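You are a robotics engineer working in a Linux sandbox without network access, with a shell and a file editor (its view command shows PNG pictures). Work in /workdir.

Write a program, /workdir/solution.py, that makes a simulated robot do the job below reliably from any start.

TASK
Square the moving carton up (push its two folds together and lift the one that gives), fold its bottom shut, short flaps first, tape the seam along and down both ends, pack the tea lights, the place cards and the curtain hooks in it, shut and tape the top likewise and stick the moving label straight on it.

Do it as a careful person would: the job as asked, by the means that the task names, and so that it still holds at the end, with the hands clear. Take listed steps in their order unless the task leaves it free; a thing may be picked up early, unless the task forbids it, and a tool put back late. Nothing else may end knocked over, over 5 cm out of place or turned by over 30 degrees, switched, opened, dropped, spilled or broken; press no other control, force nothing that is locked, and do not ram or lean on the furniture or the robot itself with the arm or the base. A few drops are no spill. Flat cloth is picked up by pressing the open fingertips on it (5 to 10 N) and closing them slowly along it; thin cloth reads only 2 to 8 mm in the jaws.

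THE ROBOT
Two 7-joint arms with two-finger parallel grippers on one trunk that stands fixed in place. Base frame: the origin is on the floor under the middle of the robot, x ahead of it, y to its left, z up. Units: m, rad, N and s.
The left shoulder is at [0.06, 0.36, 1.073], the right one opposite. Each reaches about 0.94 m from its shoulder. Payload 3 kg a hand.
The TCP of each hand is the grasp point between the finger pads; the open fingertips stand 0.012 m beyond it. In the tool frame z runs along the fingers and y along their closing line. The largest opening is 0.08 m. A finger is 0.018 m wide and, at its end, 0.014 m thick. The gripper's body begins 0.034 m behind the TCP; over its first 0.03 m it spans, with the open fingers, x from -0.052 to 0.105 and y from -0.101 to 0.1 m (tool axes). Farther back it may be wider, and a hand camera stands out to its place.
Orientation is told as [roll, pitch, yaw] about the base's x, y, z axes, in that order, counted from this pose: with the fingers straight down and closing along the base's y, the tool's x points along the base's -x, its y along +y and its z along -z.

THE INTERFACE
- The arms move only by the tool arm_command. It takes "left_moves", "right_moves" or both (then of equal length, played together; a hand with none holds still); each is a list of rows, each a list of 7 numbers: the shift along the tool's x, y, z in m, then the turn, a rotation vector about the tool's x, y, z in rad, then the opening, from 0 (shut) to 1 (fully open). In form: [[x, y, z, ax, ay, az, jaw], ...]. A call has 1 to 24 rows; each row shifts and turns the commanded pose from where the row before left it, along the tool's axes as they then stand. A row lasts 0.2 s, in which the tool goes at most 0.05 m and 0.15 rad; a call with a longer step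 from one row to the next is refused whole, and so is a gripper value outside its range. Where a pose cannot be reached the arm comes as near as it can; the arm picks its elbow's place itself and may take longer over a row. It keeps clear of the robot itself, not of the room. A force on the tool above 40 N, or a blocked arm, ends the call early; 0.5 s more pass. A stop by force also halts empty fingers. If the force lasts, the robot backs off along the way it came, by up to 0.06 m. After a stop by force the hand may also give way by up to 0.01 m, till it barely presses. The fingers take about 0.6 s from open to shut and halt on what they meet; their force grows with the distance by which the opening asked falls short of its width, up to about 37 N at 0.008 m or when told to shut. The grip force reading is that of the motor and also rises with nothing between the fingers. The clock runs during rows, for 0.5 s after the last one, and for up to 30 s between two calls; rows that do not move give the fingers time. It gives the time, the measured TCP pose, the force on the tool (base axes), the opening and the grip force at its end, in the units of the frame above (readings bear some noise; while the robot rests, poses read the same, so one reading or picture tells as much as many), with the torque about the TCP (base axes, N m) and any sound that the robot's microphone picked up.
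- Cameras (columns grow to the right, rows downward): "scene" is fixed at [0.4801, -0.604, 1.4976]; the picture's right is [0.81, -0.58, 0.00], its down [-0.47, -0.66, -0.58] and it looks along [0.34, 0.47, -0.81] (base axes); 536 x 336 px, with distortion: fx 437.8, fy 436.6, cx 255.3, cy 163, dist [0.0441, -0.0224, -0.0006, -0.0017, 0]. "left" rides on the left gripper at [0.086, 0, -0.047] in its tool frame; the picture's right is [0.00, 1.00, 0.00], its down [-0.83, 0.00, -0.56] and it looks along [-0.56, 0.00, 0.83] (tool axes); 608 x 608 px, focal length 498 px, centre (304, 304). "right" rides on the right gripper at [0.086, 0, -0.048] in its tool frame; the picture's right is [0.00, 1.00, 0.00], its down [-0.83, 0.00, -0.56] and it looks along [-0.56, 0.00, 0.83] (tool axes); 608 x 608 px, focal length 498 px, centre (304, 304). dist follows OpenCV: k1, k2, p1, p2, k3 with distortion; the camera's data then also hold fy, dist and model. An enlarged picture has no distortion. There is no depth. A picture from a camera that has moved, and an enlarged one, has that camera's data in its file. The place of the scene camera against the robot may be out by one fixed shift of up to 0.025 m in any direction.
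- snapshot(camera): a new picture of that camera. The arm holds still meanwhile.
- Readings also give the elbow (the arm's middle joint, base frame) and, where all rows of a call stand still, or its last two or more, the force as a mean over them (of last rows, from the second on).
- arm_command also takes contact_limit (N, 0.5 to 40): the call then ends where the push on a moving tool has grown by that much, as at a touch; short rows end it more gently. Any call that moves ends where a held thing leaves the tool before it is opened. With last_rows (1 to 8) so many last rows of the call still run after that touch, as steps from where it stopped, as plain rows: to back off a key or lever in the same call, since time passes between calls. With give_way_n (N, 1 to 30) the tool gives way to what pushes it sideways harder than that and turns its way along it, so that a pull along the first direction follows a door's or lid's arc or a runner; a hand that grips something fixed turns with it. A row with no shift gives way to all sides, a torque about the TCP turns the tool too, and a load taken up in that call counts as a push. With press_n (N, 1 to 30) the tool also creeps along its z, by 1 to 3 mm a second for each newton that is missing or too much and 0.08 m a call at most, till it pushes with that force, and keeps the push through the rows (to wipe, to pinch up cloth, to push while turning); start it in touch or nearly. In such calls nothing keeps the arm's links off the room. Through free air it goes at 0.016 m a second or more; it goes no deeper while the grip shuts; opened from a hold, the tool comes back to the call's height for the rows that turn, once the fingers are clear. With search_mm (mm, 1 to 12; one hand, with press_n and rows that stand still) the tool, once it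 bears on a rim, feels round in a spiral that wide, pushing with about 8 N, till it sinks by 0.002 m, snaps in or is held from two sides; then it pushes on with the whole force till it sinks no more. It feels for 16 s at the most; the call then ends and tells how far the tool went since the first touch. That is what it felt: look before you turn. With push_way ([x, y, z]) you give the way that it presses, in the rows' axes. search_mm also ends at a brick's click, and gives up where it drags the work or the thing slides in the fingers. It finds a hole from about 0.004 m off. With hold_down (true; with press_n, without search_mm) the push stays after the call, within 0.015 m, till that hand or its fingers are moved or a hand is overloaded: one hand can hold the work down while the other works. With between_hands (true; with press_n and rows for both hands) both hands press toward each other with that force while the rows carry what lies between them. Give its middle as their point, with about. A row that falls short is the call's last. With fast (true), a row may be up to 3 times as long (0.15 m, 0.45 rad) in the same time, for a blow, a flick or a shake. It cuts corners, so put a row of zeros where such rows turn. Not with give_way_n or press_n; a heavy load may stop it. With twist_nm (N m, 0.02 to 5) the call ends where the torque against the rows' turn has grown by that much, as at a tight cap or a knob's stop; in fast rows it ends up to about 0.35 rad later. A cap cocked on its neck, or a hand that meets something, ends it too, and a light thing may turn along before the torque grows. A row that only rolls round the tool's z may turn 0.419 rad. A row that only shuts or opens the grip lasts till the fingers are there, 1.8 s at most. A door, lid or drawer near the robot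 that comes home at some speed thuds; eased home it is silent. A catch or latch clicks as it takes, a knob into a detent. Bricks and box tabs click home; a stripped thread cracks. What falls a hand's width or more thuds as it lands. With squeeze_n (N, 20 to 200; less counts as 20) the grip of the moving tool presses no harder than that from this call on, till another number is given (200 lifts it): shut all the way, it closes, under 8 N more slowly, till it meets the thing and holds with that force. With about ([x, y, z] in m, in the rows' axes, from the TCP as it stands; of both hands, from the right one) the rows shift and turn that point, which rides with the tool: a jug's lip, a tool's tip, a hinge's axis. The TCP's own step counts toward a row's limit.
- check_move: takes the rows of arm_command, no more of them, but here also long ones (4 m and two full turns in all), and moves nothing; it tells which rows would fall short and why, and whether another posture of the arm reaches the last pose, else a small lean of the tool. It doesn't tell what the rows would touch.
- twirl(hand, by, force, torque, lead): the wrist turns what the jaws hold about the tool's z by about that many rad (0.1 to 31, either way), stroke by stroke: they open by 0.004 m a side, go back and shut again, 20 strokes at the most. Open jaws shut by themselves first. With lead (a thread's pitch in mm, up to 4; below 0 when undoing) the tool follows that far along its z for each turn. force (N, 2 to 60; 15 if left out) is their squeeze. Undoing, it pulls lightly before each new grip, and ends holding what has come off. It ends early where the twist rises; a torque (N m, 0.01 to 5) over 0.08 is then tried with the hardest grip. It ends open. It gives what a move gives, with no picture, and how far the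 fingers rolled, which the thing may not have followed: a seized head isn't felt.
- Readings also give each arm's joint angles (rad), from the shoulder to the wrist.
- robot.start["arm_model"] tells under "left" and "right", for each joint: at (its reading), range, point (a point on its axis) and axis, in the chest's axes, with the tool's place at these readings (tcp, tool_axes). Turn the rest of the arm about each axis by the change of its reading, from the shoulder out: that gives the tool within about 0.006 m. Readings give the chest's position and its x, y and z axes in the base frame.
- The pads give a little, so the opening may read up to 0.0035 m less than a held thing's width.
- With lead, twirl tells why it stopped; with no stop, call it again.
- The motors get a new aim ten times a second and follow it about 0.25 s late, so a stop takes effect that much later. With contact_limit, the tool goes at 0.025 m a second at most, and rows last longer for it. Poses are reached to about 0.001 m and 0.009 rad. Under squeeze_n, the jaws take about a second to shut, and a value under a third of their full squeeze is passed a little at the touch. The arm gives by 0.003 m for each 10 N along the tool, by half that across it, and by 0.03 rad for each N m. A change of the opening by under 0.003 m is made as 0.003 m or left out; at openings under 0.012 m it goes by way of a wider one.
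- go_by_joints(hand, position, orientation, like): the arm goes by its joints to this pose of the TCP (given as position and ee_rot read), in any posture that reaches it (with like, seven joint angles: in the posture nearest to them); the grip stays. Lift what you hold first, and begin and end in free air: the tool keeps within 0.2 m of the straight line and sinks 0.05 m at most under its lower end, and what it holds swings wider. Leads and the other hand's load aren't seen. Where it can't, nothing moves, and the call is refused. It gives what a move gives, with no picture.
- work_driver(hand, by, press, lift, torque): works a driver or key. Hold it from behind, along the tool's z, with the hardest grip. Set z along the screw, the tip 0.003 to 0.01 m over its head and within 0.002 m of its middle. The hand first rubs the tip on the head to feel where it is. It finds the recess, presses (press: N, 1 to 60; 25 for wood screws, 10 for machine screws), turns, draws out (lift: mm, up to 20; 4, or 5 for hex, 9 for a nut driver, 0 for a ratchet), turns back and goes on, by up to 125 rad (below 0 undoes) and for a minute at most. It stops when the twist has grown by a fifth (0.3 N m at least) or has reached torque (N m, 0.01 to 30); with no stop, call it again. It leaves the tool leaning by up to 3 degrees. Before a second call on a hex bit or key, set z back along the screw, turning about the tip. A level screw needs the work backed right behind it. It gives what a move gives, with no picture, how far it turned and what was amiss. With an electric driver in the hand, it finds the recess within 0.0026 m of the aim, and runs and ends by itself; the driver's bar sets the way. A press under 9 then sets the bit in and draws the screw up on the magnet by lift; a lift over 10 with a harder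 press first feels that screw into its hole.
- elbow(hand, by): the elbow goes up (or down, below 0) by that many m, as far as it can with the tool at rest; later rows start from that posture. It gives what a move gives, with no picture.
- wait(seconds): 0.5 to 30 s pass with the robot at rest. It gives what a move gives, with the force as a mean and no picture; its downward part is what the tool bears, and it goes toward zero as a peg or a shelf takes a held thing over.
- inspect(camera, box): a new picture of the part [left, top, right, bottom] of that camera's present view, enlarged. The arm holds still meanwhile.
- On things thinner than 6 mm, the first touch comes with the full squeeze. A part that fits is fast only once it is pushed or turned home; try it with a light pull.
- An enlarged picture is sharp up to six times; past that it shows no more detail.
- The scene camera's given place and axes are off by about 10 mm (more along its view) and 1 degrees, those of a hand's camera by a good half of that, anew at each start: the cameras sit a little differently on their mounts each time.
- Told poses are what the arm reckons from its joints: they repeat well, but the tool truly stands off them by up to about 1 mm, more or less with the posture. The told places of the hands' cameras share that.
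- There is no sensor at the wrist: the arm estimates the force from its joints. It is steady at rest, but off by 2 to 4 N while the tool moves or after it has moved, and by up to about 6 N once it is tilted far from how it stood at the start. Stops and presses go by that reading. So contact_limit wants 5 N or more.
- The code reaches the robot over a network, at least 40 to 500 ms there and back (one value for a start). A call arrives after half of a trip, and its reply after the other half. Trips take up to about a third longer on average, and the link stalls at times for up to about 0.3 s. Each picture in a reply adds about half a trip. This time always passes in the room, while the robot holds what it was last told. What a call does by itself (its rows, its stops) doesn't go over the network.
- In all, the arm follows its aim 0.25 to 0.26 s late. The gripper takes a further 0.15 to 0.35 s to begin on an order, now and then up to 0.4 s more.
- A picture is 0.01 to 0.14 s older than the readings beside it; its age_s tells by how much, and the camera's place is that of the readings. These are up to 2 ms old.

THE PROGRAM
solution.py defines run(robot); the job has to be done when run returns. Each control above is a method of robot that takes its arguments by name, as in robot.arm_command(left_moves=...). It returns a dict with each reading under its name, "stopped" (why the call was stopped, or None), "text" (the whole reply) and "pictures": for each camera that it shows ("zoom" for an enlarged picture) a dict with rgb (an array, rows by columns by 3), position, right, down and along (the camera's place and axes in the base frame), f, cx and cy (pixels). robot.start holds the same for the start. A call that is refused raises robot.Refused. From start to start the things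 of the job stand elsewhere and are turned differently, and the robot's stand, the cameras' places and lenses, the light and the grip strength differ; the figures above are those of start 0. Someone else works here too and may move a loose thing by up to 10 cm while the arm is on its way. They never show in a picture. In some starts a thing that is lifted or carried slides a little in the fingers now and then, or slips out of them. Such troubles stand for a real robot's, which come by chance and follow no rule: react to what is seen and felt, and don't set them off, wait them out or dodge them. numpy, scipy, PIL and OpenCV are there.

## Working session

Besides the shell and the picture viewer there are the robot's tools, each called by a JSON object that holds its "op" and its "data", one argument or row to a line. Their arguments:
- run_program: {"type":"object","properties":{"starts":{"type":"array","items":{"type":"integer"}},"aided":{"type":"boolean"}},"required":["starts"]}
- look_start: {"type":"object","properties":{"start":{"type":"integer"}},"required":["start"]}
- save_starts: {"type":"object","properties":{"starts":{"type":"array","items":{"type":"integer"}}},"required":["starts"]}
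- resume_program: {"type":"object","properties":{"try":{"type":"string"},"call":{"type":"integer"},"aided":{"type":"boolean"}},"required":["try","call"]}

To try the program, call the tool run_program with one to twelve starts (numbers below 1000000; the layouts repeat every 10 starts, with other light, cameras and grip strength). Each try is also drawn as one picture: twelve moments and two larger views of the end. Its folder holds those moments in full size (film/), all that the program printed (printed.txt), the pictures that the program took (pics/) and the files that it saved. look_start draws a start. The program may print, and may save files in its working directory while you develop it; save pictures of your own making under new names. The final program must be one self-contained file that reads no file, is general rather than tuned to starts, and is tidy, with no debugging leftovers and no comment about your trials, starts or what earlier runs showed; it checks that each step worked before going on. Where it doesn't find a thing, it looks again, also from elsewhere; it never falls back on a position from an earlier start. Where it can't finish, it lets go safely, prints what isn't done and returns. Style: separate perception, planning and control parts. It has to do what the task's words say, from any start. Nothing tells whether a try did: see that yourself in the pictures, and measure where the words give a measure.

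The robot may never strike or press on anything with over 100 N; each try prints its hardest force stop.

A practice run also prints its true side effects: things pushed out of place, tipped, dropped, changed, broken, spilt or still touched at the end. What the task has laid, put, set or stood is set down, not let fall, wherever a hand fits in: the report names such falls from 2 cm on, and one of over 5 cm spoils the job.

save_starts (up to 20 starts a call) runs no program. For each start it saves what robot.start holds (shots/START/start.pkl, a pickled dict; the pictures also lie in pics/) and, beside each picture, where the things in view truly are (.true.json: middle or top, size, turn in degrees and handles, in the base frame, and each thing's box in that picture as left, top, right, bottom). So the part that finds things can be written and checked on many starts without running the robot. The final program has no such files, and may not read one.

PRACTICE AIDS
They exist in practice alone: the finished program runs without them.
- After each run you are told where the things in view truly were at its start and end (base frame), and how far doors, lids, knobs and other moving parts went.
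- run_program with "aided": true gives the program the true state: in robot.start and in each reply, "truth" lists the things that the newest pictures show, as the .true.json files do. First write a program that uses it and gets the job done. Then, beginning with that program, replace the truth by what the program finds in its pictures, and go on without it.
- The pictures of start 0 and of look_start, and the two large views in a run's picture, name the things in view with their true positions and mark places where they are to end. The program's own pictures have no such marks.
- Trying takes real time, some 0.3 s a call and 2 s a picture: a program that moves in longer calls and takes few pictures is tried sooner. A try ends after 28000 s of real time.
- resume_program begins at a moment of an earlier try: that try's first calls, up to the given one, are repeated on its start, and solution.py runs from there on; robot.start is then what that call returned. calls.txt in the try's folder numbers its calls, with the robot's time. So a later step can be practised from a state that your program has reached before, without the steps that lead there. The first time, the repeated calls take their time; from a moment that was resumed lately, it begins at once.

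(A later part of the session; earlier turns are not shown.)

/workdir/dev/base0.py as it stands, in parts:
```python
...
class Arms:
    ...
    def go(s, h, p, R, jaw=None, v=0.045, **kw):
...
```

{"op": "run_program", "data": {
  "starts": [0],
  "aided": true
}}

```text
start 0: the program ran to its end; ended at 20 s after 16 calls; force stops 0; side effects: none; picture: runs/003_start0/film.png
truly, at the start (base frame, m): moving carton middle [0.738, -0.127, 0.742], turned -94.0 degrees; tea lights middle [0.657, 0.07, 0.77], turned -7.0 degrees; moving carton inside top [0.693, -0.124, 0.823], turned -94.0 degrees; place cards middle [0.636, 0.19, 0.764], turned -93.0 degrees; curtain hooks middle [0.721, 0.186, 0.766], turned -84.0 degrees; moving label middle [0.851, 0.138, 0.824], turned -89.0 degrees; moving carton back bottom flap middle [0.637, -0.281, 0.751], turned to 0.0 degrees (shut 90.0, open 0.0); moving carton front bottom flap middle [0.647, -0.121, 0.742], turned to 0.0 degrees (shut 90.0, open 0.0); moving carton left bottom flap middle [0.652, -0.091, 0.748], turned to 0.0 degrees (shut 90.0, open 0.0); moving carton right bottom flap middle [0.639, -0.311, 0.745], turned to -0.0 degrees (shut 90.0, open 0.0); moving carton back wall middle [0.728, -0.286, 0.751], turned to 178.0 degrees (shut 90.0, open 0.0); moving carton left wall middle [0.74, -0.097, 0.748], turned to 2.0 degrees (shut 90.0, open 0.0); moving carton right wall middle [0.726, -0.317, 0.745], turned to 2.0 degrees (shut 90.0, open 0.0); black felt board middle [0.771, 0.147, 0.744], turned -89.0 degrees; label feeder middle [0.877, 0.138, 0.786], turned -89.0 degrees; moving carton back top flap middle [0.819, -0.292, 0.751], turned to 0.0 degrees (shut 90.0,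 open 0.0)
truly, at the end (base frame, m): moving carton middle [0.738, -0.127, 0.742], turned -94.0 degrees; moving carton inside top [0.693, -0.124, 0.823], turned -94.0 degrees; curtain hooks middle [0.721, 0.186, 0.766], turned -84.0 degrees; moving label middle [0.851, 0.138, 0.824], turned -89.0 degrees; label feeder middle [0.877, 0.138, 0.786], turned -89.0 degrees; red tape gun middle [0.749, -0.506, 0.769], turned -11.0 degrees; black felt board middle [0.771, 0.147, 0.744], turned -89.0 degrees; moving carton back top flap middle [0.819, -0.292, 0.751], turned to 0.0 degrees (shut 90.0, open 0.0); moving carton right wall middle [0.726, -0.317, 0.745], turned to 2.0 degrees (shut 90.0, open 0.0); moving carton back wall middle [0.728, -0.286, 0.751], turned to 178.0 degrees (shut 90.0, open 0.0); moving carton right bottom flap middle [0.639, -0.311, 0.745], turned to -0.0 degrees (shut 90.0, open 0.0); moving carton back bottom flap middle [0.637, -0.281, 0.751], turned to 0.0 degrees (shut 90.0, open 0.0); moving carton left top flap middle [0.827, -0.102, 0.748], turned to 0.0 degrees (shut 90.0, open 0.0); moving carton left wall middle [0.74, -0.097, 0.748], turned to 2.0 degrees (shut 90.0, open 0.0); carton leaflet middle [1.077, -0.267, 0.873], turned -102.0 degrees; moving carton front top flap middle [0.829, -0.132, 0.742], turned to 0.0 degrees (shut 90.0, open 0.0)
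truly, parts that move: moving carton back bottom flap turns from 90 (shut) to 0 (open) degrees: 0 at the start, 0 to 0 on the way, 0 at the end; moving carton front bottom flap turns from 90 (shut) to 0 (open) degrees: 0 at the start, 0 to 0 on the way, 0 at the end; moving carton left bottom flap turns from 90 (shut) to 0 (open) degrees: 0 at the start, 0 to 0 on the way, 0 at the end; moving carton right bottom flap turns from 90 (shut) to 0 (open) degrees: -0 at the start, -0 to -0 on the way, -0 at the end; moving carton back wall turns from 90 (shut) to 0 (open) degrees: 178 at the start, 178 to 178 on the way, 178 at the end; moving carton left wall turns from 90 (shut) to 0 (open) degrees: 2 at the start, 2 to 2 on the way, 2 at the end; moving carton right wall turns from 90 (shut) to 0 (open) degrees: 2 at the start, 2 to 2 on the way, 2 at the end; moving carton back top flap turns from 90 (shut) to 0 (open) degrees: 0 at the start, 0 to 0 on the way, 0 at the end
{'name': 'red tape gun', 'centre': [0.749, -0.506, 0.769], 'size': [0.307, 0.125, 0.058], 'yaw': -11.0, 'tilt': 0, 'foot_top_z': [0.74, 0.798], 'handles': [[0.654, -0.504, 0.769]]}, {'name': 'moving carton right wall', 'centre': [0.726, -0.317, 0.745], 'moves': 'turns', 'axis': [-1.0, 0.06, 0.0], 'pivot': [0.731, -0.237, 0.743], 'now': 2.0, 'shut_open': [90.0, 0.0]}, {'name': 'moving carton right top flap', 'centre': [0.813, -0.322, 0.745], 'handles': [[0.845, -0.324, 0.745]], 'moves': 'turns', 'axis': [-0.06, -1.0, 0.03], 'pivot': [0.773, -0.319, 0.745], 'now': -0.0, 'shut_open': [90.0, 0.0]}, {'name': 'moving carton back wall', 'centre': [0.728, -0.286, 0.751], 'moves': 'turns', 'axis': [-1.0, 0.06, 0.0], 'pivot': [0.721, -0.396, 0.749], 'now': 178.0, 'shut_open': [90.0, 0.0]}, {'name': 'moving carton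 right bottom flap', 'centre': [0.639, -0.311, 0.745], 'handles': [[0.608, -0.283, 0.744]], 'moves': 'turns', 'axis': [0.06, 1.0, -0.03], 'pivot': [0.679, -0.314, 0.745], 'now': -0.0, 'shut_open': [90.0, 0.0]}, {'name': 'moving carton back top flap', 'centre': [0.819, -0.292, 0.751], 'handles': [[0.851, -0.294, 0.751]], 'moves': 'turns', 'axis': [0.06, 1.0, 0.0], 'pivot': [0.778, -0.29, 0.751], 'now': 0.0, 'shut_open': [90.0, 0.0]}, {'name': 'moving carton back bottom flap', 'centre': [0.637, -0.281, 0.751], 'handles': [[0.602, -0.314, 0.751]], 'moves': 'turns', 'axis': [-0.06, -1.0, 0.0], 'pivot': [0.677, -0.283, 0.751], 'now': 0.0, 'shut_open': [90.0, 0.0]}, {'name': 'black felt board', 'centre': [0.771, 0.147, 0.744], 'size': [0.26, 0.35, 0.009], 'yaw': -89.0, 'tilt': 0, 'foot_top_z': [0.74, 0.749]}, {'name': 'label feeder', 'centre': [0.877, 0.138, 0.786], 'size': [0.12, 0.118, 0.075], 'yaw': -89.0, 'tilt': 0, 'foot_top_z': [0.749, 0.824]}, {'name': 'carton leaflet', 'centre': [1.077, -0.267, 0.873], 'size': [0.42, 0.193, 0.265], 'yaw': -102.0, 'tilt': 0, 'foot_top_z': [0.74, 1.005]}]
right want [ 0.85 -0.5   0.9 ] [0.  0.4 0. ] got [0.7742, -0.5002, 0.966] [0.0, 0.328, -0.007] [-0.4, 0.2, 1.1] []
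right want [ 0.8  -0.55  0.9 ] [ 0.  -0.2  1.3] got [0.8, -0.5491, 0.9005] [-0.004, -0.201, 1.309] [-0.8, 1.6, 0.5] []
right want [ 0.8  -0.45  0.9 ] [ 0.  -0.2 -1.3] got [0.8005, -0.4505, 0.8999] [-0.005, -0.195, -1.307] [-1.0, -0.5, 0.0] []
left want [0.82 0.14 0.9 ] [0. 0. 0.] got [0.8199, 0.1405, 0.9012] [0.0, 0.0, 0.0] [-1.8, -0.5, -0.5] []
left want [0.82 0.2  0.88] [ 0.  -0.2 -1.3] got [0.8201, 0.1993, 0.8787] [-0.002, -0.203, -1.298] [0.4, 1.1, 0.6] []
```

```bash
cd /workdir; ls -R runs/003_start0; cat runs/003_start0/calls.txt; cut -c1-400 runs/003_start0/printed.txt | head -50
```

```text
runs/003_start0:
calls.txt
film
film.png
pics
printed.txt
solution.py

runs/003_start0/film:
00_0s.png
01_0s.png
02_6s.png
03_6s.png
04_6s.png
05_13s.png
06_13s.png
07_20s.png
08_20s.png
09_20s.png
10_20s.png
11_20s.png

runs/003_start0/pics:
000_left.json
000_left.png
000_right.json
000_right.png
000_scene.json
000_scene.png
002_right.json
002_right.png
003_zoom.json
003_zoom.png
004_zoom.json
004_zoom.png
006_right.json
006_right.png
009_right.json
009_right.png
011_right.json
011_right.png
014_right.json
014_right.png
016_left.json
016_left.png
019_left.json
019_left.png
1 1.8 s arm_command
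2 1.9 s snapshot
3 2.1 s inspect
4 2.2 s inspect
5 4.6 s arm_command
6 4.7 s snapshot
7 6.1 s arm_command
8 6.2 s snapshot
9 8.9 s arm_command
10 9.0 s snapshot
11 13.4 s arm_command
12 13.6 s snapshot
13 16.5 s arm_command
14 16.6 s snapshot
15 20.0 s arm_command
16 20.1 s snapshot
[{'name': 'moving carton', 'centre': [0.738, -0.127, 0.742], 'size': [0.22, 0.101, 0.004], 'yaw': -94.0, 'tilt': 0, 'foot_top_z': [0.74, 0.743]}, {'name': 'tea lights', 'centre': [0.657, 0.07, 0.77], 'size': [0.082, 0.042, 0.042], 'yaw': -7.0, 'tilt': 0, 'foot_top_z': [0.749, 0.791]}, {'name': 'moving carton inside', 'top': [0.693, -0.124, 0.823], 'size': [0.208, 0.148], 'yaw': -94.0}, {'name': 'p
right want [ 0.72 -0.25  1.  ] [ 0.  -0.7  0. ] got [0.7196, -0.2494, 1.0004] [-0.003, -0.693, 0.005] [-2.4, 0.0, -0.8] []
time: 1.8
left_position: [0.6319, 0.2865, 1.0823]
left_ee_rot: [0.0, -0.001, 0.0]
left_force: [-1.0, 0.1, -1.3]
left_torque: [-0.01, -0.07, -0.06]
left_finger_gap: 0.08
left_grasp_force: 0.1
left_joint angles: [0.079, 0.079, 0.051, 1.943, -0.005, 1.121, 0.131]
left_elbow: [0.1661, 0.347, 1.3819]
right_position: [0.7196, -0.2494, 1.0004]
right_ee_rot: [-0.003, -0.693, 0.005]
right_force: [-2.4, 0.0, -0.8]
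right_torque: [-0.2, -0.16, -0.05]
right_finger_gap: 0.08
right_grasp_force: 0.1
right_joint angles: [0.239, 0.284, -0.152, 2.138, -0.7, 0.042, 0.794]
right_elbow: [0.2251, -0.3321, 1.3538]
right joints allow a turn about the tool's z of: [2.793, -4.887]
chest position: [-0.0005, 0.0002, 1.073]
chest axes: [[1.0, 0.0, 0.0002], [0.0, 1.0, -0.0001], [-0.0002, 0.0001, 1.0]]
taken
right want [ 0.74 -0.5   1.  ] [0.  0.3 0. ] got [0.7392, -0.5006, 0.9994] [0.002, 0.294, 0.002] [0.4, 1.3, 0.0] []
[{'name': 'tea lights', 'centre': [0.657, 0.07, 0.77], 'size': [0.082, 0.042, 0.042], 'yaw': -7.0, 'tilt': 0, 'foot_top_z': [0.749, 0.791]}, {'name': 'moving carton inside', 'top': [0.693, -0.124, 0.823], 'size': [0.208, 0.148], 'yaw': -94.0}, {'name': 'place cards', 'centre': [0.636, 0.19, 0.764], 'size': [0.095, 0.052, 0.03], 'yaw': -93.0, 'tilt': 0, 'foot_top_z': [0.749, 0.779]}, {'name': 'curt
right want [ 0.85 -0.5   0.9 ] [0.  0.4 0. ] got [0.7742, -0.5002, 0.966] [0.0, 0.328, -0.007] [-0.4, 0.2, 1.1] []
right want [ 0.8  -0.55  0.9 ] [ 0.  -0.2  1.3] got [0.8, -0.5491, 0.9005] [-0.004, -0.201, 1.309] [-0.8, 1.6, 0.5] []
right want [ 0.8  -0.45  0.9 ] [ 0.  -0.2 -1.3] got [0.8005, -0.4505, 0.8999] [-0.005, -0.195, -1.307] [-1.0, -0.5, 0.0] []
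left want [0.82 0.14 0.9 ] [0. 0. 0.] got [0.8199, 0.1405, 0.9012] [0.0, 0.0, 0.0] [-1.8, -0.5, -0.5] []
left want [0.82 0.2  0.88] [ 0.  -0.2 -1.3] got [0.8201, 0.1993, 0.8787] [-0.002, -0.203, -1.298] [0.4, 1.1, 0.6] []
```

View /workdir/runs/003_start0/film.png

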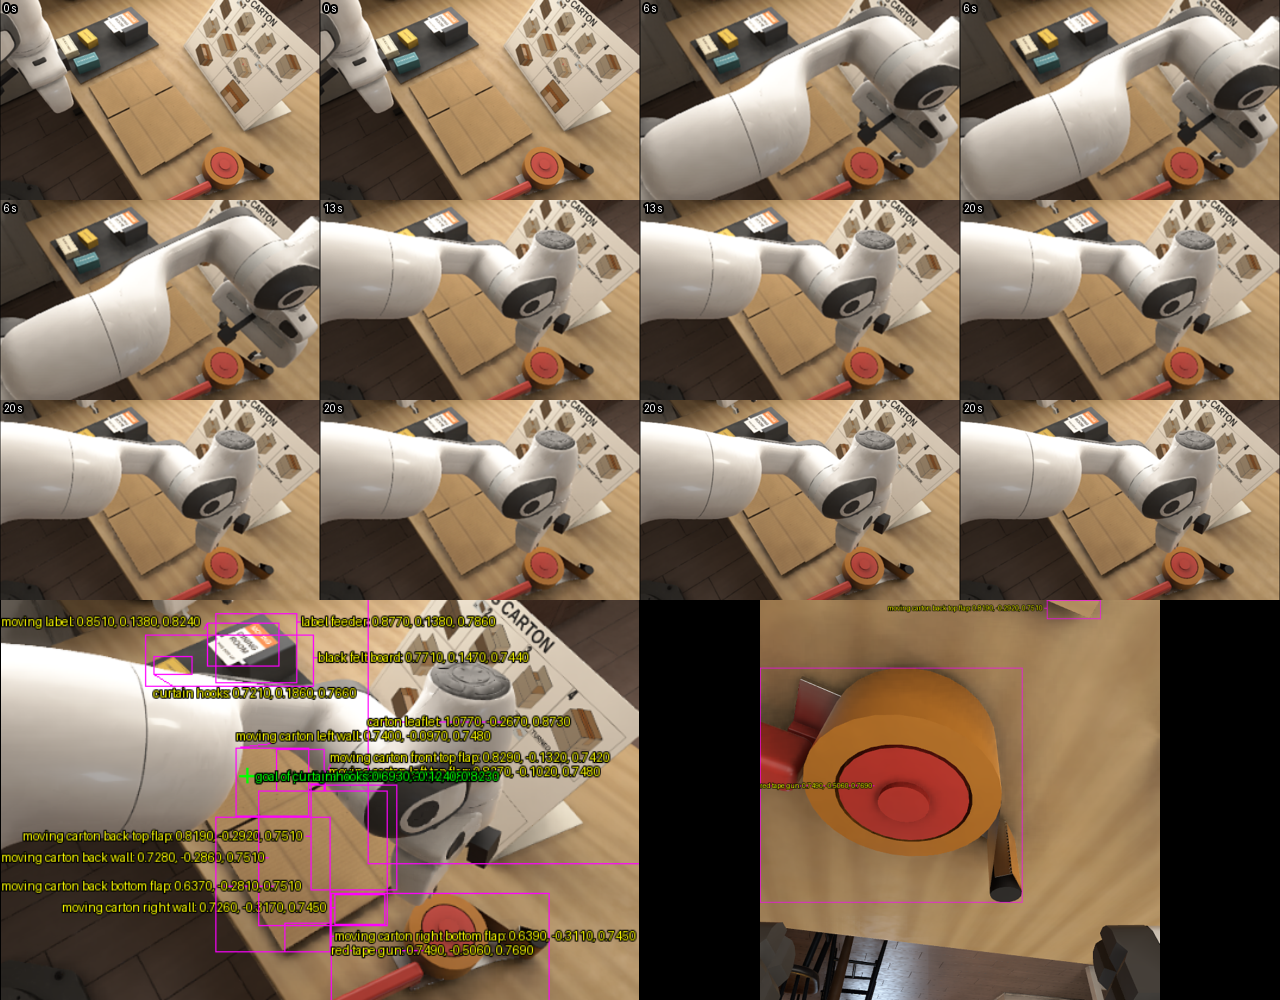

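```bash
cd /workdir; cat > dev/mont.py <<'EOF'
import sys
from PIL import Image, ImageDraw
def mont(files, out, cols=None, size=None):
    ims=[Image.open(f).convert('RGB') for f in files]
    if size: ims=[im.resize((size,int(size*im.height/im.width)),Image.LANCZOS) for im in ims]
    cols=cols or min(3,len(ims))
    w=max(i.width for i in ims); h=max(i.height for i in ims)
    W=Image.new('RGB',(w*cols,h*((len(ims)+cols-1)//cols)))
    for i,(im,f) in enumerate(zip(ims,files)):
        ImageDraw.Draw(im).text((3,3),f.split('/')[-1] if 'runs' not in f else f.split('/')[1][:3]+'/'+f.split('/')[-1],fill=(0,255,255))
        W.paste(im,((i%cols)*w,(i//cols)*h))
    W.save(out)
if __name__=='__main__':
    a=sys.argv[1:]
    mont(a[3:],a[0],int(a[1]),int(a[2]) or None)
EOF
P=runs/003_start0/pics; python3 dev/mont.py v/a.png 3 0 $P/002_right.png $P/003_zoom.png $P/004_zoom.png; python3 dev/mont.py v/b.png 3 0 $P/006_right.png $P/009_right.png $P/011_right.png $P/014_right.png $P/016_left.png $P/019_left.png; python3 -c "
from PIL import Image; print(Image.open('$P/003_zoom.png').size)"
```

```text
(608, 608)
```

View /workdir/v/a.png

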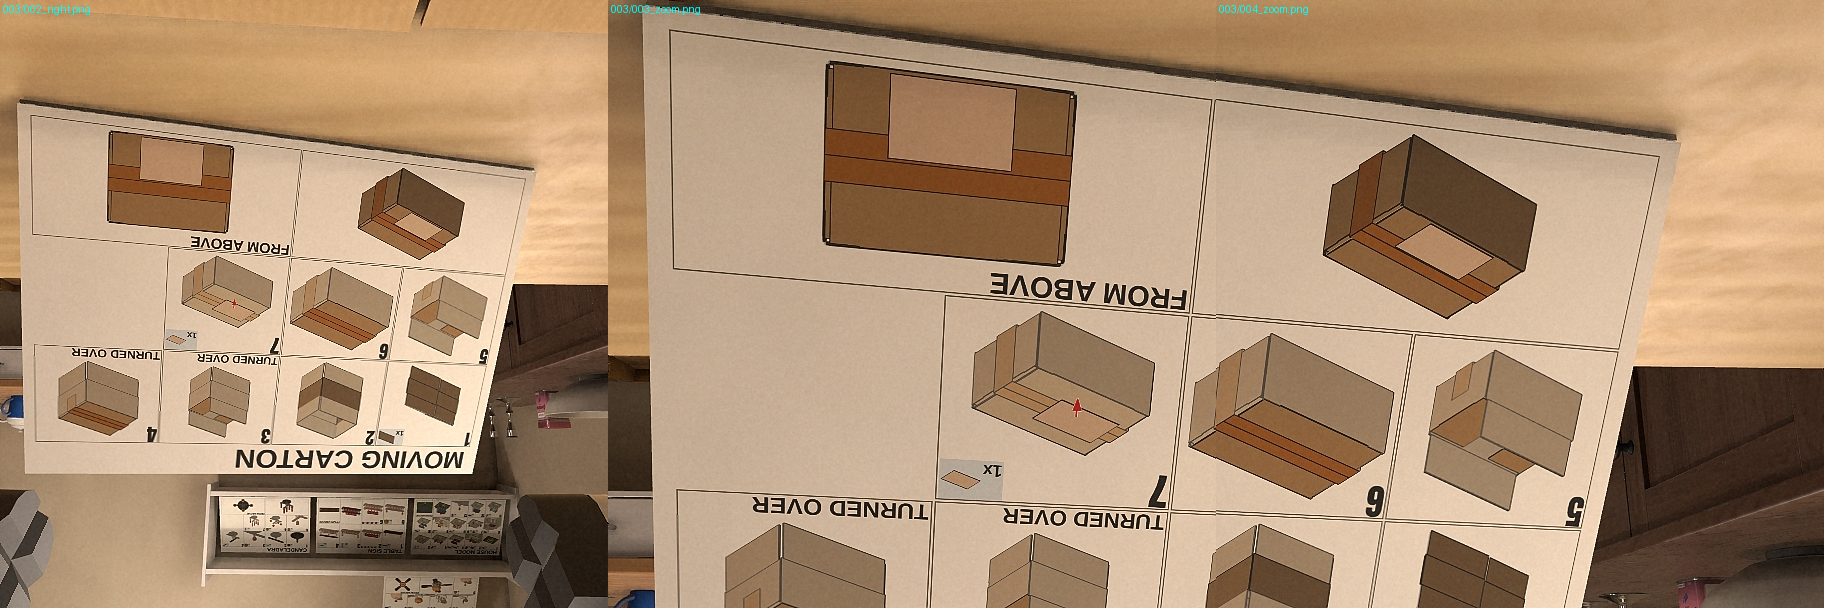

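View /workdir/v/b.png

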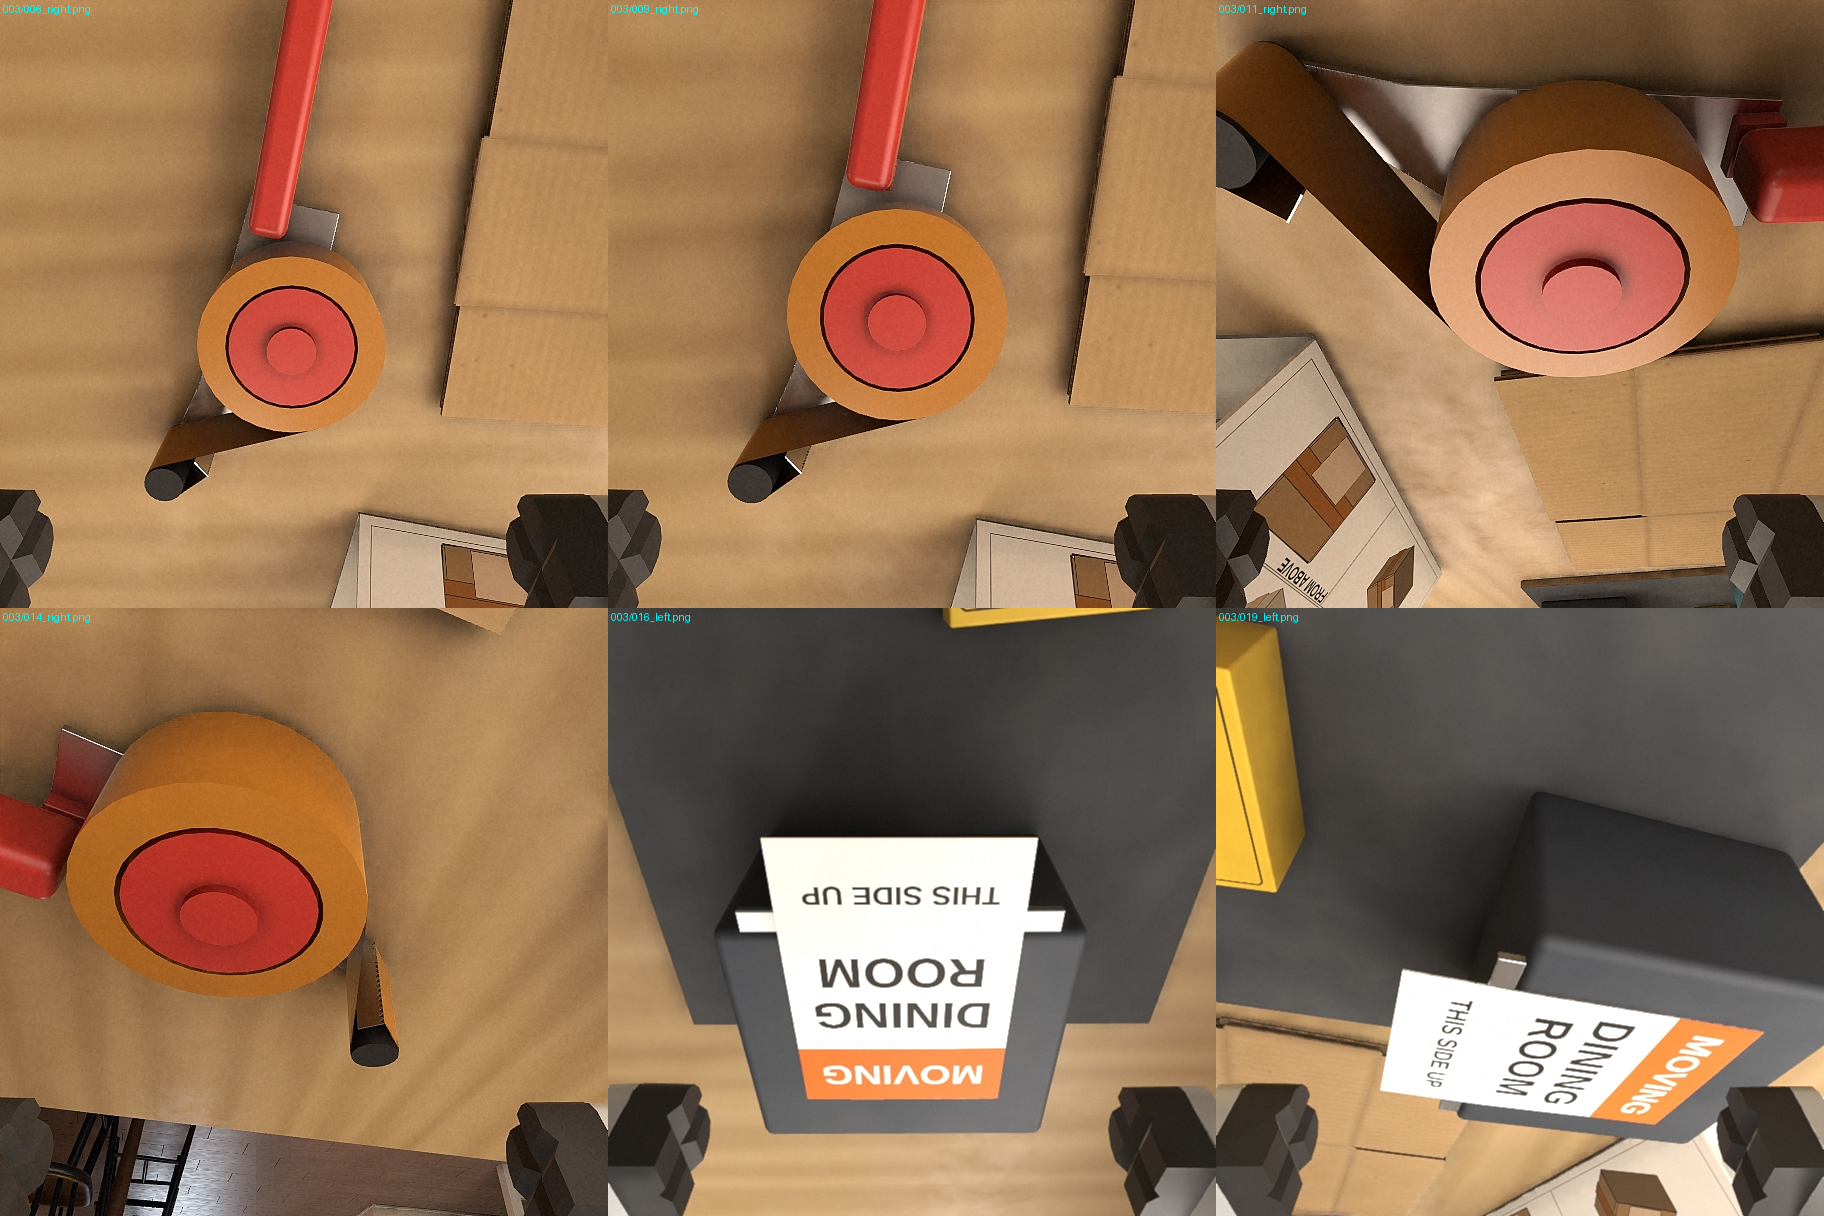

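```bash
cd /workdir; cat dev/base0.py > solution.py; cat >> solution.py <<'EOF'
def lookat(A, h, cam, tgt, xhint=None):
    cam=np.array(cam,float); d=np.array(tgt)-cam; d/=np.linalg.norm(d)
    up=np.array([0,0,1.]) if xhint is None else np.array(xhint,float)
    # picture 'down' axis points along up
    dn=up-d*(up@d); dn/=np.linalg.norm(dn)
    rt=np.cross(dn,d)
    C=np.array([[0,1,0],[-0.8265,0,-0.563],[-0.563,0,0.8265]]).T
    R=np.array([rt,dn,d]).T@C.T
    U,_,V=np.linalg.svd(R); R=U@V
    A.go(h, cam-R@np.array([0.086,0,-0.047]), R)
def run(robot):
    A = Arms(robot)
    lookat(A,'right',[0.7,-0.2,1.05],[1.07,-0.267,0.9])
    r = robot.snapshot(camera='right')
    robot.inspect(camera='right', box=[60,250,330,520])
    robot.inspect(camera='right', box=[300,250,570,520])
    lookat(A,'right',[0.74,-0.5,1.0],[0.8,-0.52,0.77],[1,0,0])
    r = robot.snapshot(camera='right')
    lookat(A,'right',[0.82,-0.54,0.94],[0.87,-0.56,0.77],[1,0,0])
    r = robot.snapshot(camera='right')
    robot.inspect(camera='right', box=[204,204,404,404])
    lookat(A,'right',[0.87,-0.38,0.86],[0.88,-0.56,0.77])
    r = robot.snapshot(camera='right')
    robot.inspect(camera='right', box=[204,204,404,404])
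    lookat(A,'right',[0.75,-0.54,1.0],[0.87,-0.56,0.77],[1,0,0])
    lookat(A,'right',[0.8,-0.72,0.86],[0.87,-0.56,0.77])
    r = robot.snapshot(camera='right')
    robot.inspect(camera='right', box=[204,204,404,404])
    lookat(A,'right',[0.6,-0.7,0.88],[0.72,-0.5,0.77])
    r = robot.snapshot(camera='right')
    lookat(A,'right',[0.45,-0.5,0.95],[0.7,-0.5,0.77])
    r = robot.snapshot(camera='right')
    lookat(A,'right',[0.38,-0.23,0.80],[0.62,-0.23,0.745])
    r = robot.snapshot(camera='right')
    lookat(A,'left',[0.62,0.14,0.9],[0.8,0.14,0.81])
    r = robot.snapshot(camera='left')
    lookat(A,'left',[0.8,0.36,0.9],[0.8,0.14,0.81])
    lookat(A,'left',[0.8,0.36,0.81],[0.8,0.14,0.81])
    r = robot.snapshot(camera='left')
    robot.inspect(camera='left', box=[204,204,404,404])
EOF
```

```text
(no output)
```

{"op": "run_program", "data": {
  "starts": [0]
}}

```text
start 0: the program ran to its end; ended at 34 s after 28 calls; force stops 0; side effects: none; picture: runs/004_start0/film.png
truly, at the start (base frame, m): moving carton middle [0.738, -0.127, 0.742], turned -94.0 degrees; tea lights middle [0.657, 0.07, 0.77], turned -7.0 degrees; moving carton inside top [0.693, -0.124, 0.823], turned -94.0 degrees; place cards middle [0.636, 0.19, 0.764], turned -93.0 degrees; curtain hooks middle [0.721, 0.186, 0.766], turned -84.0 degrees; moving label middle [0.851, 0.138, 0.824], turned -89.0 degrees; moving carton back bottom flap middle [0.637, -0.281, 0.751], turned to 0.0 degrees (shut 90.0, open 0.0); moving carton front bottom flap middle [0.647, -0.121, 0.742], turned to 0.0 degrees (shut 90.0, open 0.0); moving carton left bottom flap middle [0.652, -0.091, 0.748], turned to 0.0 degrees (shut 90.0, open 0.0); moving carton right bottom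 flap middle [0.639, -0.311, 0.745], turned to -0.0 degrees (shut 90.0, open 0.0); moving carton back wall middle [0.728, -0.286, 0.751], turned to 178.0 degrees (shut 90.0, open 0.0); moving carton left wall middle [0.74, -0.097, 0.748], turned to 2.0 degrees (shut 90.0, open 0.0); moving carton right wall middle [0.726, -0.317, 0.745], turned to 2.0 degrees (shut 90.0, open 0.0); black felt board middle [0.771, 0.147, 0.744], turned -89.0 degrees; label feeder middle [0.877, 0.138, 0.786], turned -89.0 degrees; moving carton back top flap middle [0.819, -0.292, 0.751], turned to 0.0 degrees (shut 90.0, open 0.0)
truly, at the end (base frame, m): moving carton middle [0.738, -0.127, 0.742], turned -94.0 degrees; tea lights middle [0.657, 0.07, 0.77], turned -7.0 degrees; moving carton inside top [0.693, -0.124, 0.823], turned -94.0 degrees; place cards middle [0.636, 0.19, 0.764], turned -93.0 degrees; curtain hooks middle [0.721, 0.186, 0.766], turned -84.0 degrees; moving label middle [0.851, 0.138, 0.824], turned -89.0 degrees; black felt board middle [0.771, 0.147, 0.744], turned -89.0 degrees; label feeder middle [0.877, 0.138, 0.786], turned -89.0 degrees; moving carton back bottom flap middle [0.637, -0.281, 0.751], turned to 0.0 degrees (shut 90.0, open 0.0); moving carton right bottom flap middle [0.639, -0.311, 0.745], turned to -0.0 degrees (shut 90.0, open 0.0); moving carton front bottom flap middle [0.647, -0.121, 0.742], turned to 0.0 degrees (shut 90.0, open 0.0); moving carton left bottom flap middle [0.652, -0.091, 0.748], turned to 0.0 degrees (shut 90.0, open 0.0); moving carton back wall middle [0.728, -0.286, 0.751], turned to 178.0 degrees (shut 90.0, open 0.0); moving carton right wall middle [0.726, -0.317, 0.745], turned to 2.0 degrees (shut 90.0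, open 0.0); moving carton left wall middle [0.74, -0.097, 0.748], turned to 2.0 degrees (shut 90.0, open 0.0); red t-shirt middle [0.808, 0.578, 0.772], its own corners (two of the hem, then the upper outer ends) [[0.729, 0.573, 0.741], [0.801, 0.582, 0.741], [0.858, 0.479, 0.741], [0.754, 0.654, 0.741]], the middle of its top edge [0.892, 0.555, 0.745], 20% lying open
truly, parts that move: moving carton back bottom flap turns from 90 (shut) to 0 (open) degrees: 0 at the start, 0 to 0 on the way, 0 at the end; moving carton front bottom flap turns from 90 (shut) to 0 (open) degrees: 0 at the start, 0 to 0 on the way, 0 at the end; moving carton left bottom flap turns from 90 (shut) to 0 (open) degrees: 0 at the start, 0 to 0 on the way, 0 at the end; moving carton right bottom flap turns from 90 (shut) to 0 (open) degrees: -0 at the start, -0 to -0 on the way, -0 at the end; moving carton back wall turns from 90 (shut) to 0 (open) degrees: 178 at the start, 178 to 178 on the way, 178 at the end; moving carton left wall turns from 90 (shut) to 0 (open) degrees: 2 at the start, 2 to 2 on the way, 2 at the end; moving carton right wall turns from 90 (shut) to 0 (open) degrees: 2 at the start, 2 to 2 on the way, 2 at the end; moving carton back top flap turns from 90 (shut) to 0 (open) degrees: 0 at the start, 0 to 0 on the way, 0 at the end
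right want [ 0.796  -0.2174  1.0591] [ 0.    -0.593 -0.179] got [0.7961, -0.217, 1.0597] [0.0, -0.585, -0.178] [-2.3, 0.2, 0.7] []
right want [ 0.8051 -0.5063  0.927 ] [-0.092  0.342 -0.031] got [0.804, -0.4768, 0.9401] [-0.092, 0.237, -0.047] [-0.4, 0.8, 0.6] []
right want [ 0.8873 -0.5483  0.8692] [-0.123  0.312 -0.038] got [0.8038, -0.4777, 0.9395] [-0.094, 0.239, -0.047] [-0.5, 1.2, 1.3] []
right want [ 0.8754 -0.4778  0.8609] [-0.    -0.51  -1.515] got [0.8726, -0.4768, 0.862] [-0.012, -0.494, -1.48] [0.9, -0.1, 0.9] []
right want [ 0.8298 -0.5449  0.9434] [-0.087  0.118 -0.01 ] got [0.8352, -0.537, 0.9338] [-0.126, 0.046, -0.183] [0.9, 0.1, 0.5] []
right want [ 0.8393 -0.6302  0.8597] [ 0.    -0.497  1.158] got [0.8367, -0.6196, 0.867] [0.026, -0.426, 0.991] [0.2, -1.7, -0.5] []
right want [ 0.6504 -0.616   0.8831] [ 0.    -0.532  1.03 ] got [0.6521, -0.6156, 0.8837] [-0.002, -0.532, 1.032] [-1.0, -0.4, -0.5] []
right want [ 0.5469 -0.5     0.9352] [ 0.    -0.349  0.   ] got [0.5459, -0.5011, 0.9352] [-0.002, -0.354, 0.0] [-0.8, 0.7, -0.2] []
right want [ 0.475 -0.23   0.824] [ 0.    -0.748  0.   ] got [0.4742, -0.2295, 0.8254] [0.012, -0.742, -0.007] [-1.4, 0.2, 1.1] []
left want [0.718  0.14   0.9009] [ 0.    -0.509  0.   ] got [0.718, 0.14, 0.9009] [-0.003, -0.508, 0.0] [-1.1, 0.4, 0.9] []
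left want [0.8    0.2623 0.9083] [ 0.    -0.584 -1.571] got [0.7998, 0.2618, 0.9085] [0.009, -0.583, -1.574] [1.7, -0.8, -0.7] []
left want [0.8    0.2727 0.8546] [ 0.    -0.973 -1.571] got [0.7998, 0.2723, 0.8558] [-0.002, -0.972, -1.567] [3.5, -1.6, 1.1] []
```

```bash
cd /workdir; P=runs/004_start0/pics; ls $P/*.png; python3 - <<'EOF'
from PIL import Image
import glob
fs=[f for f in sorted(glob.glob('/workdir/runs/004_start0/pics/*.png')) if '000_' not in f]
W=Image.new('RGB',(608*3,608))
for i,f in enumerate(fs[:3]): W.paste(Image.open(f).rotate(180),(608*i,0))
W.save('/workdir/v/a.png')
W=Image.new('RGB',(608*3,608*2))
for i,f in enumerate(fs[3:9]): W.paste(Image.open(f).rotate(180),(608*(i%3),608*(i//3)))
W.save('/workdir/v/b.png')
W=Image.new('RGB',(608*3,608*2))
for i,f in enumerate(fs[10:16]): W.paste(Image.open(f).rotate(180),(608*(i%3),608*(i//3)))
W.save('/workdir/v/c.png')
EOF
```

```text
runs/004_start0/pics/000_left.png
runs/004_start0/pics/000_right.png
runs/004_start0/pics/000_scene.png
runs/004_start0/pics/002_right.png
runs/004_start0/pics/003_zoom.png
runs/004_start0/pics/004_zoom.png
runs/004_start0/pics/007_right.png
runs/004_start0/pics/009_right.png
runs/004_start0/pics/010_zoom.png
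runs/004_start0/pics/012_right.png
runs/004_start0/pics/013_zoom.png
runs/004_start0/pics/017_right.png
runs/004_start0/pics/018_zoom.png
runs/004_start0/pics/021_right.png
runs/004_start0/pics/023_right.png
runs/004_start0/pics/026_right.png
runs/004_start0/pics/028_left.png
runs/004_start0/pics/032_left.png
runs/004_start0/pics/033_zoom.png
```

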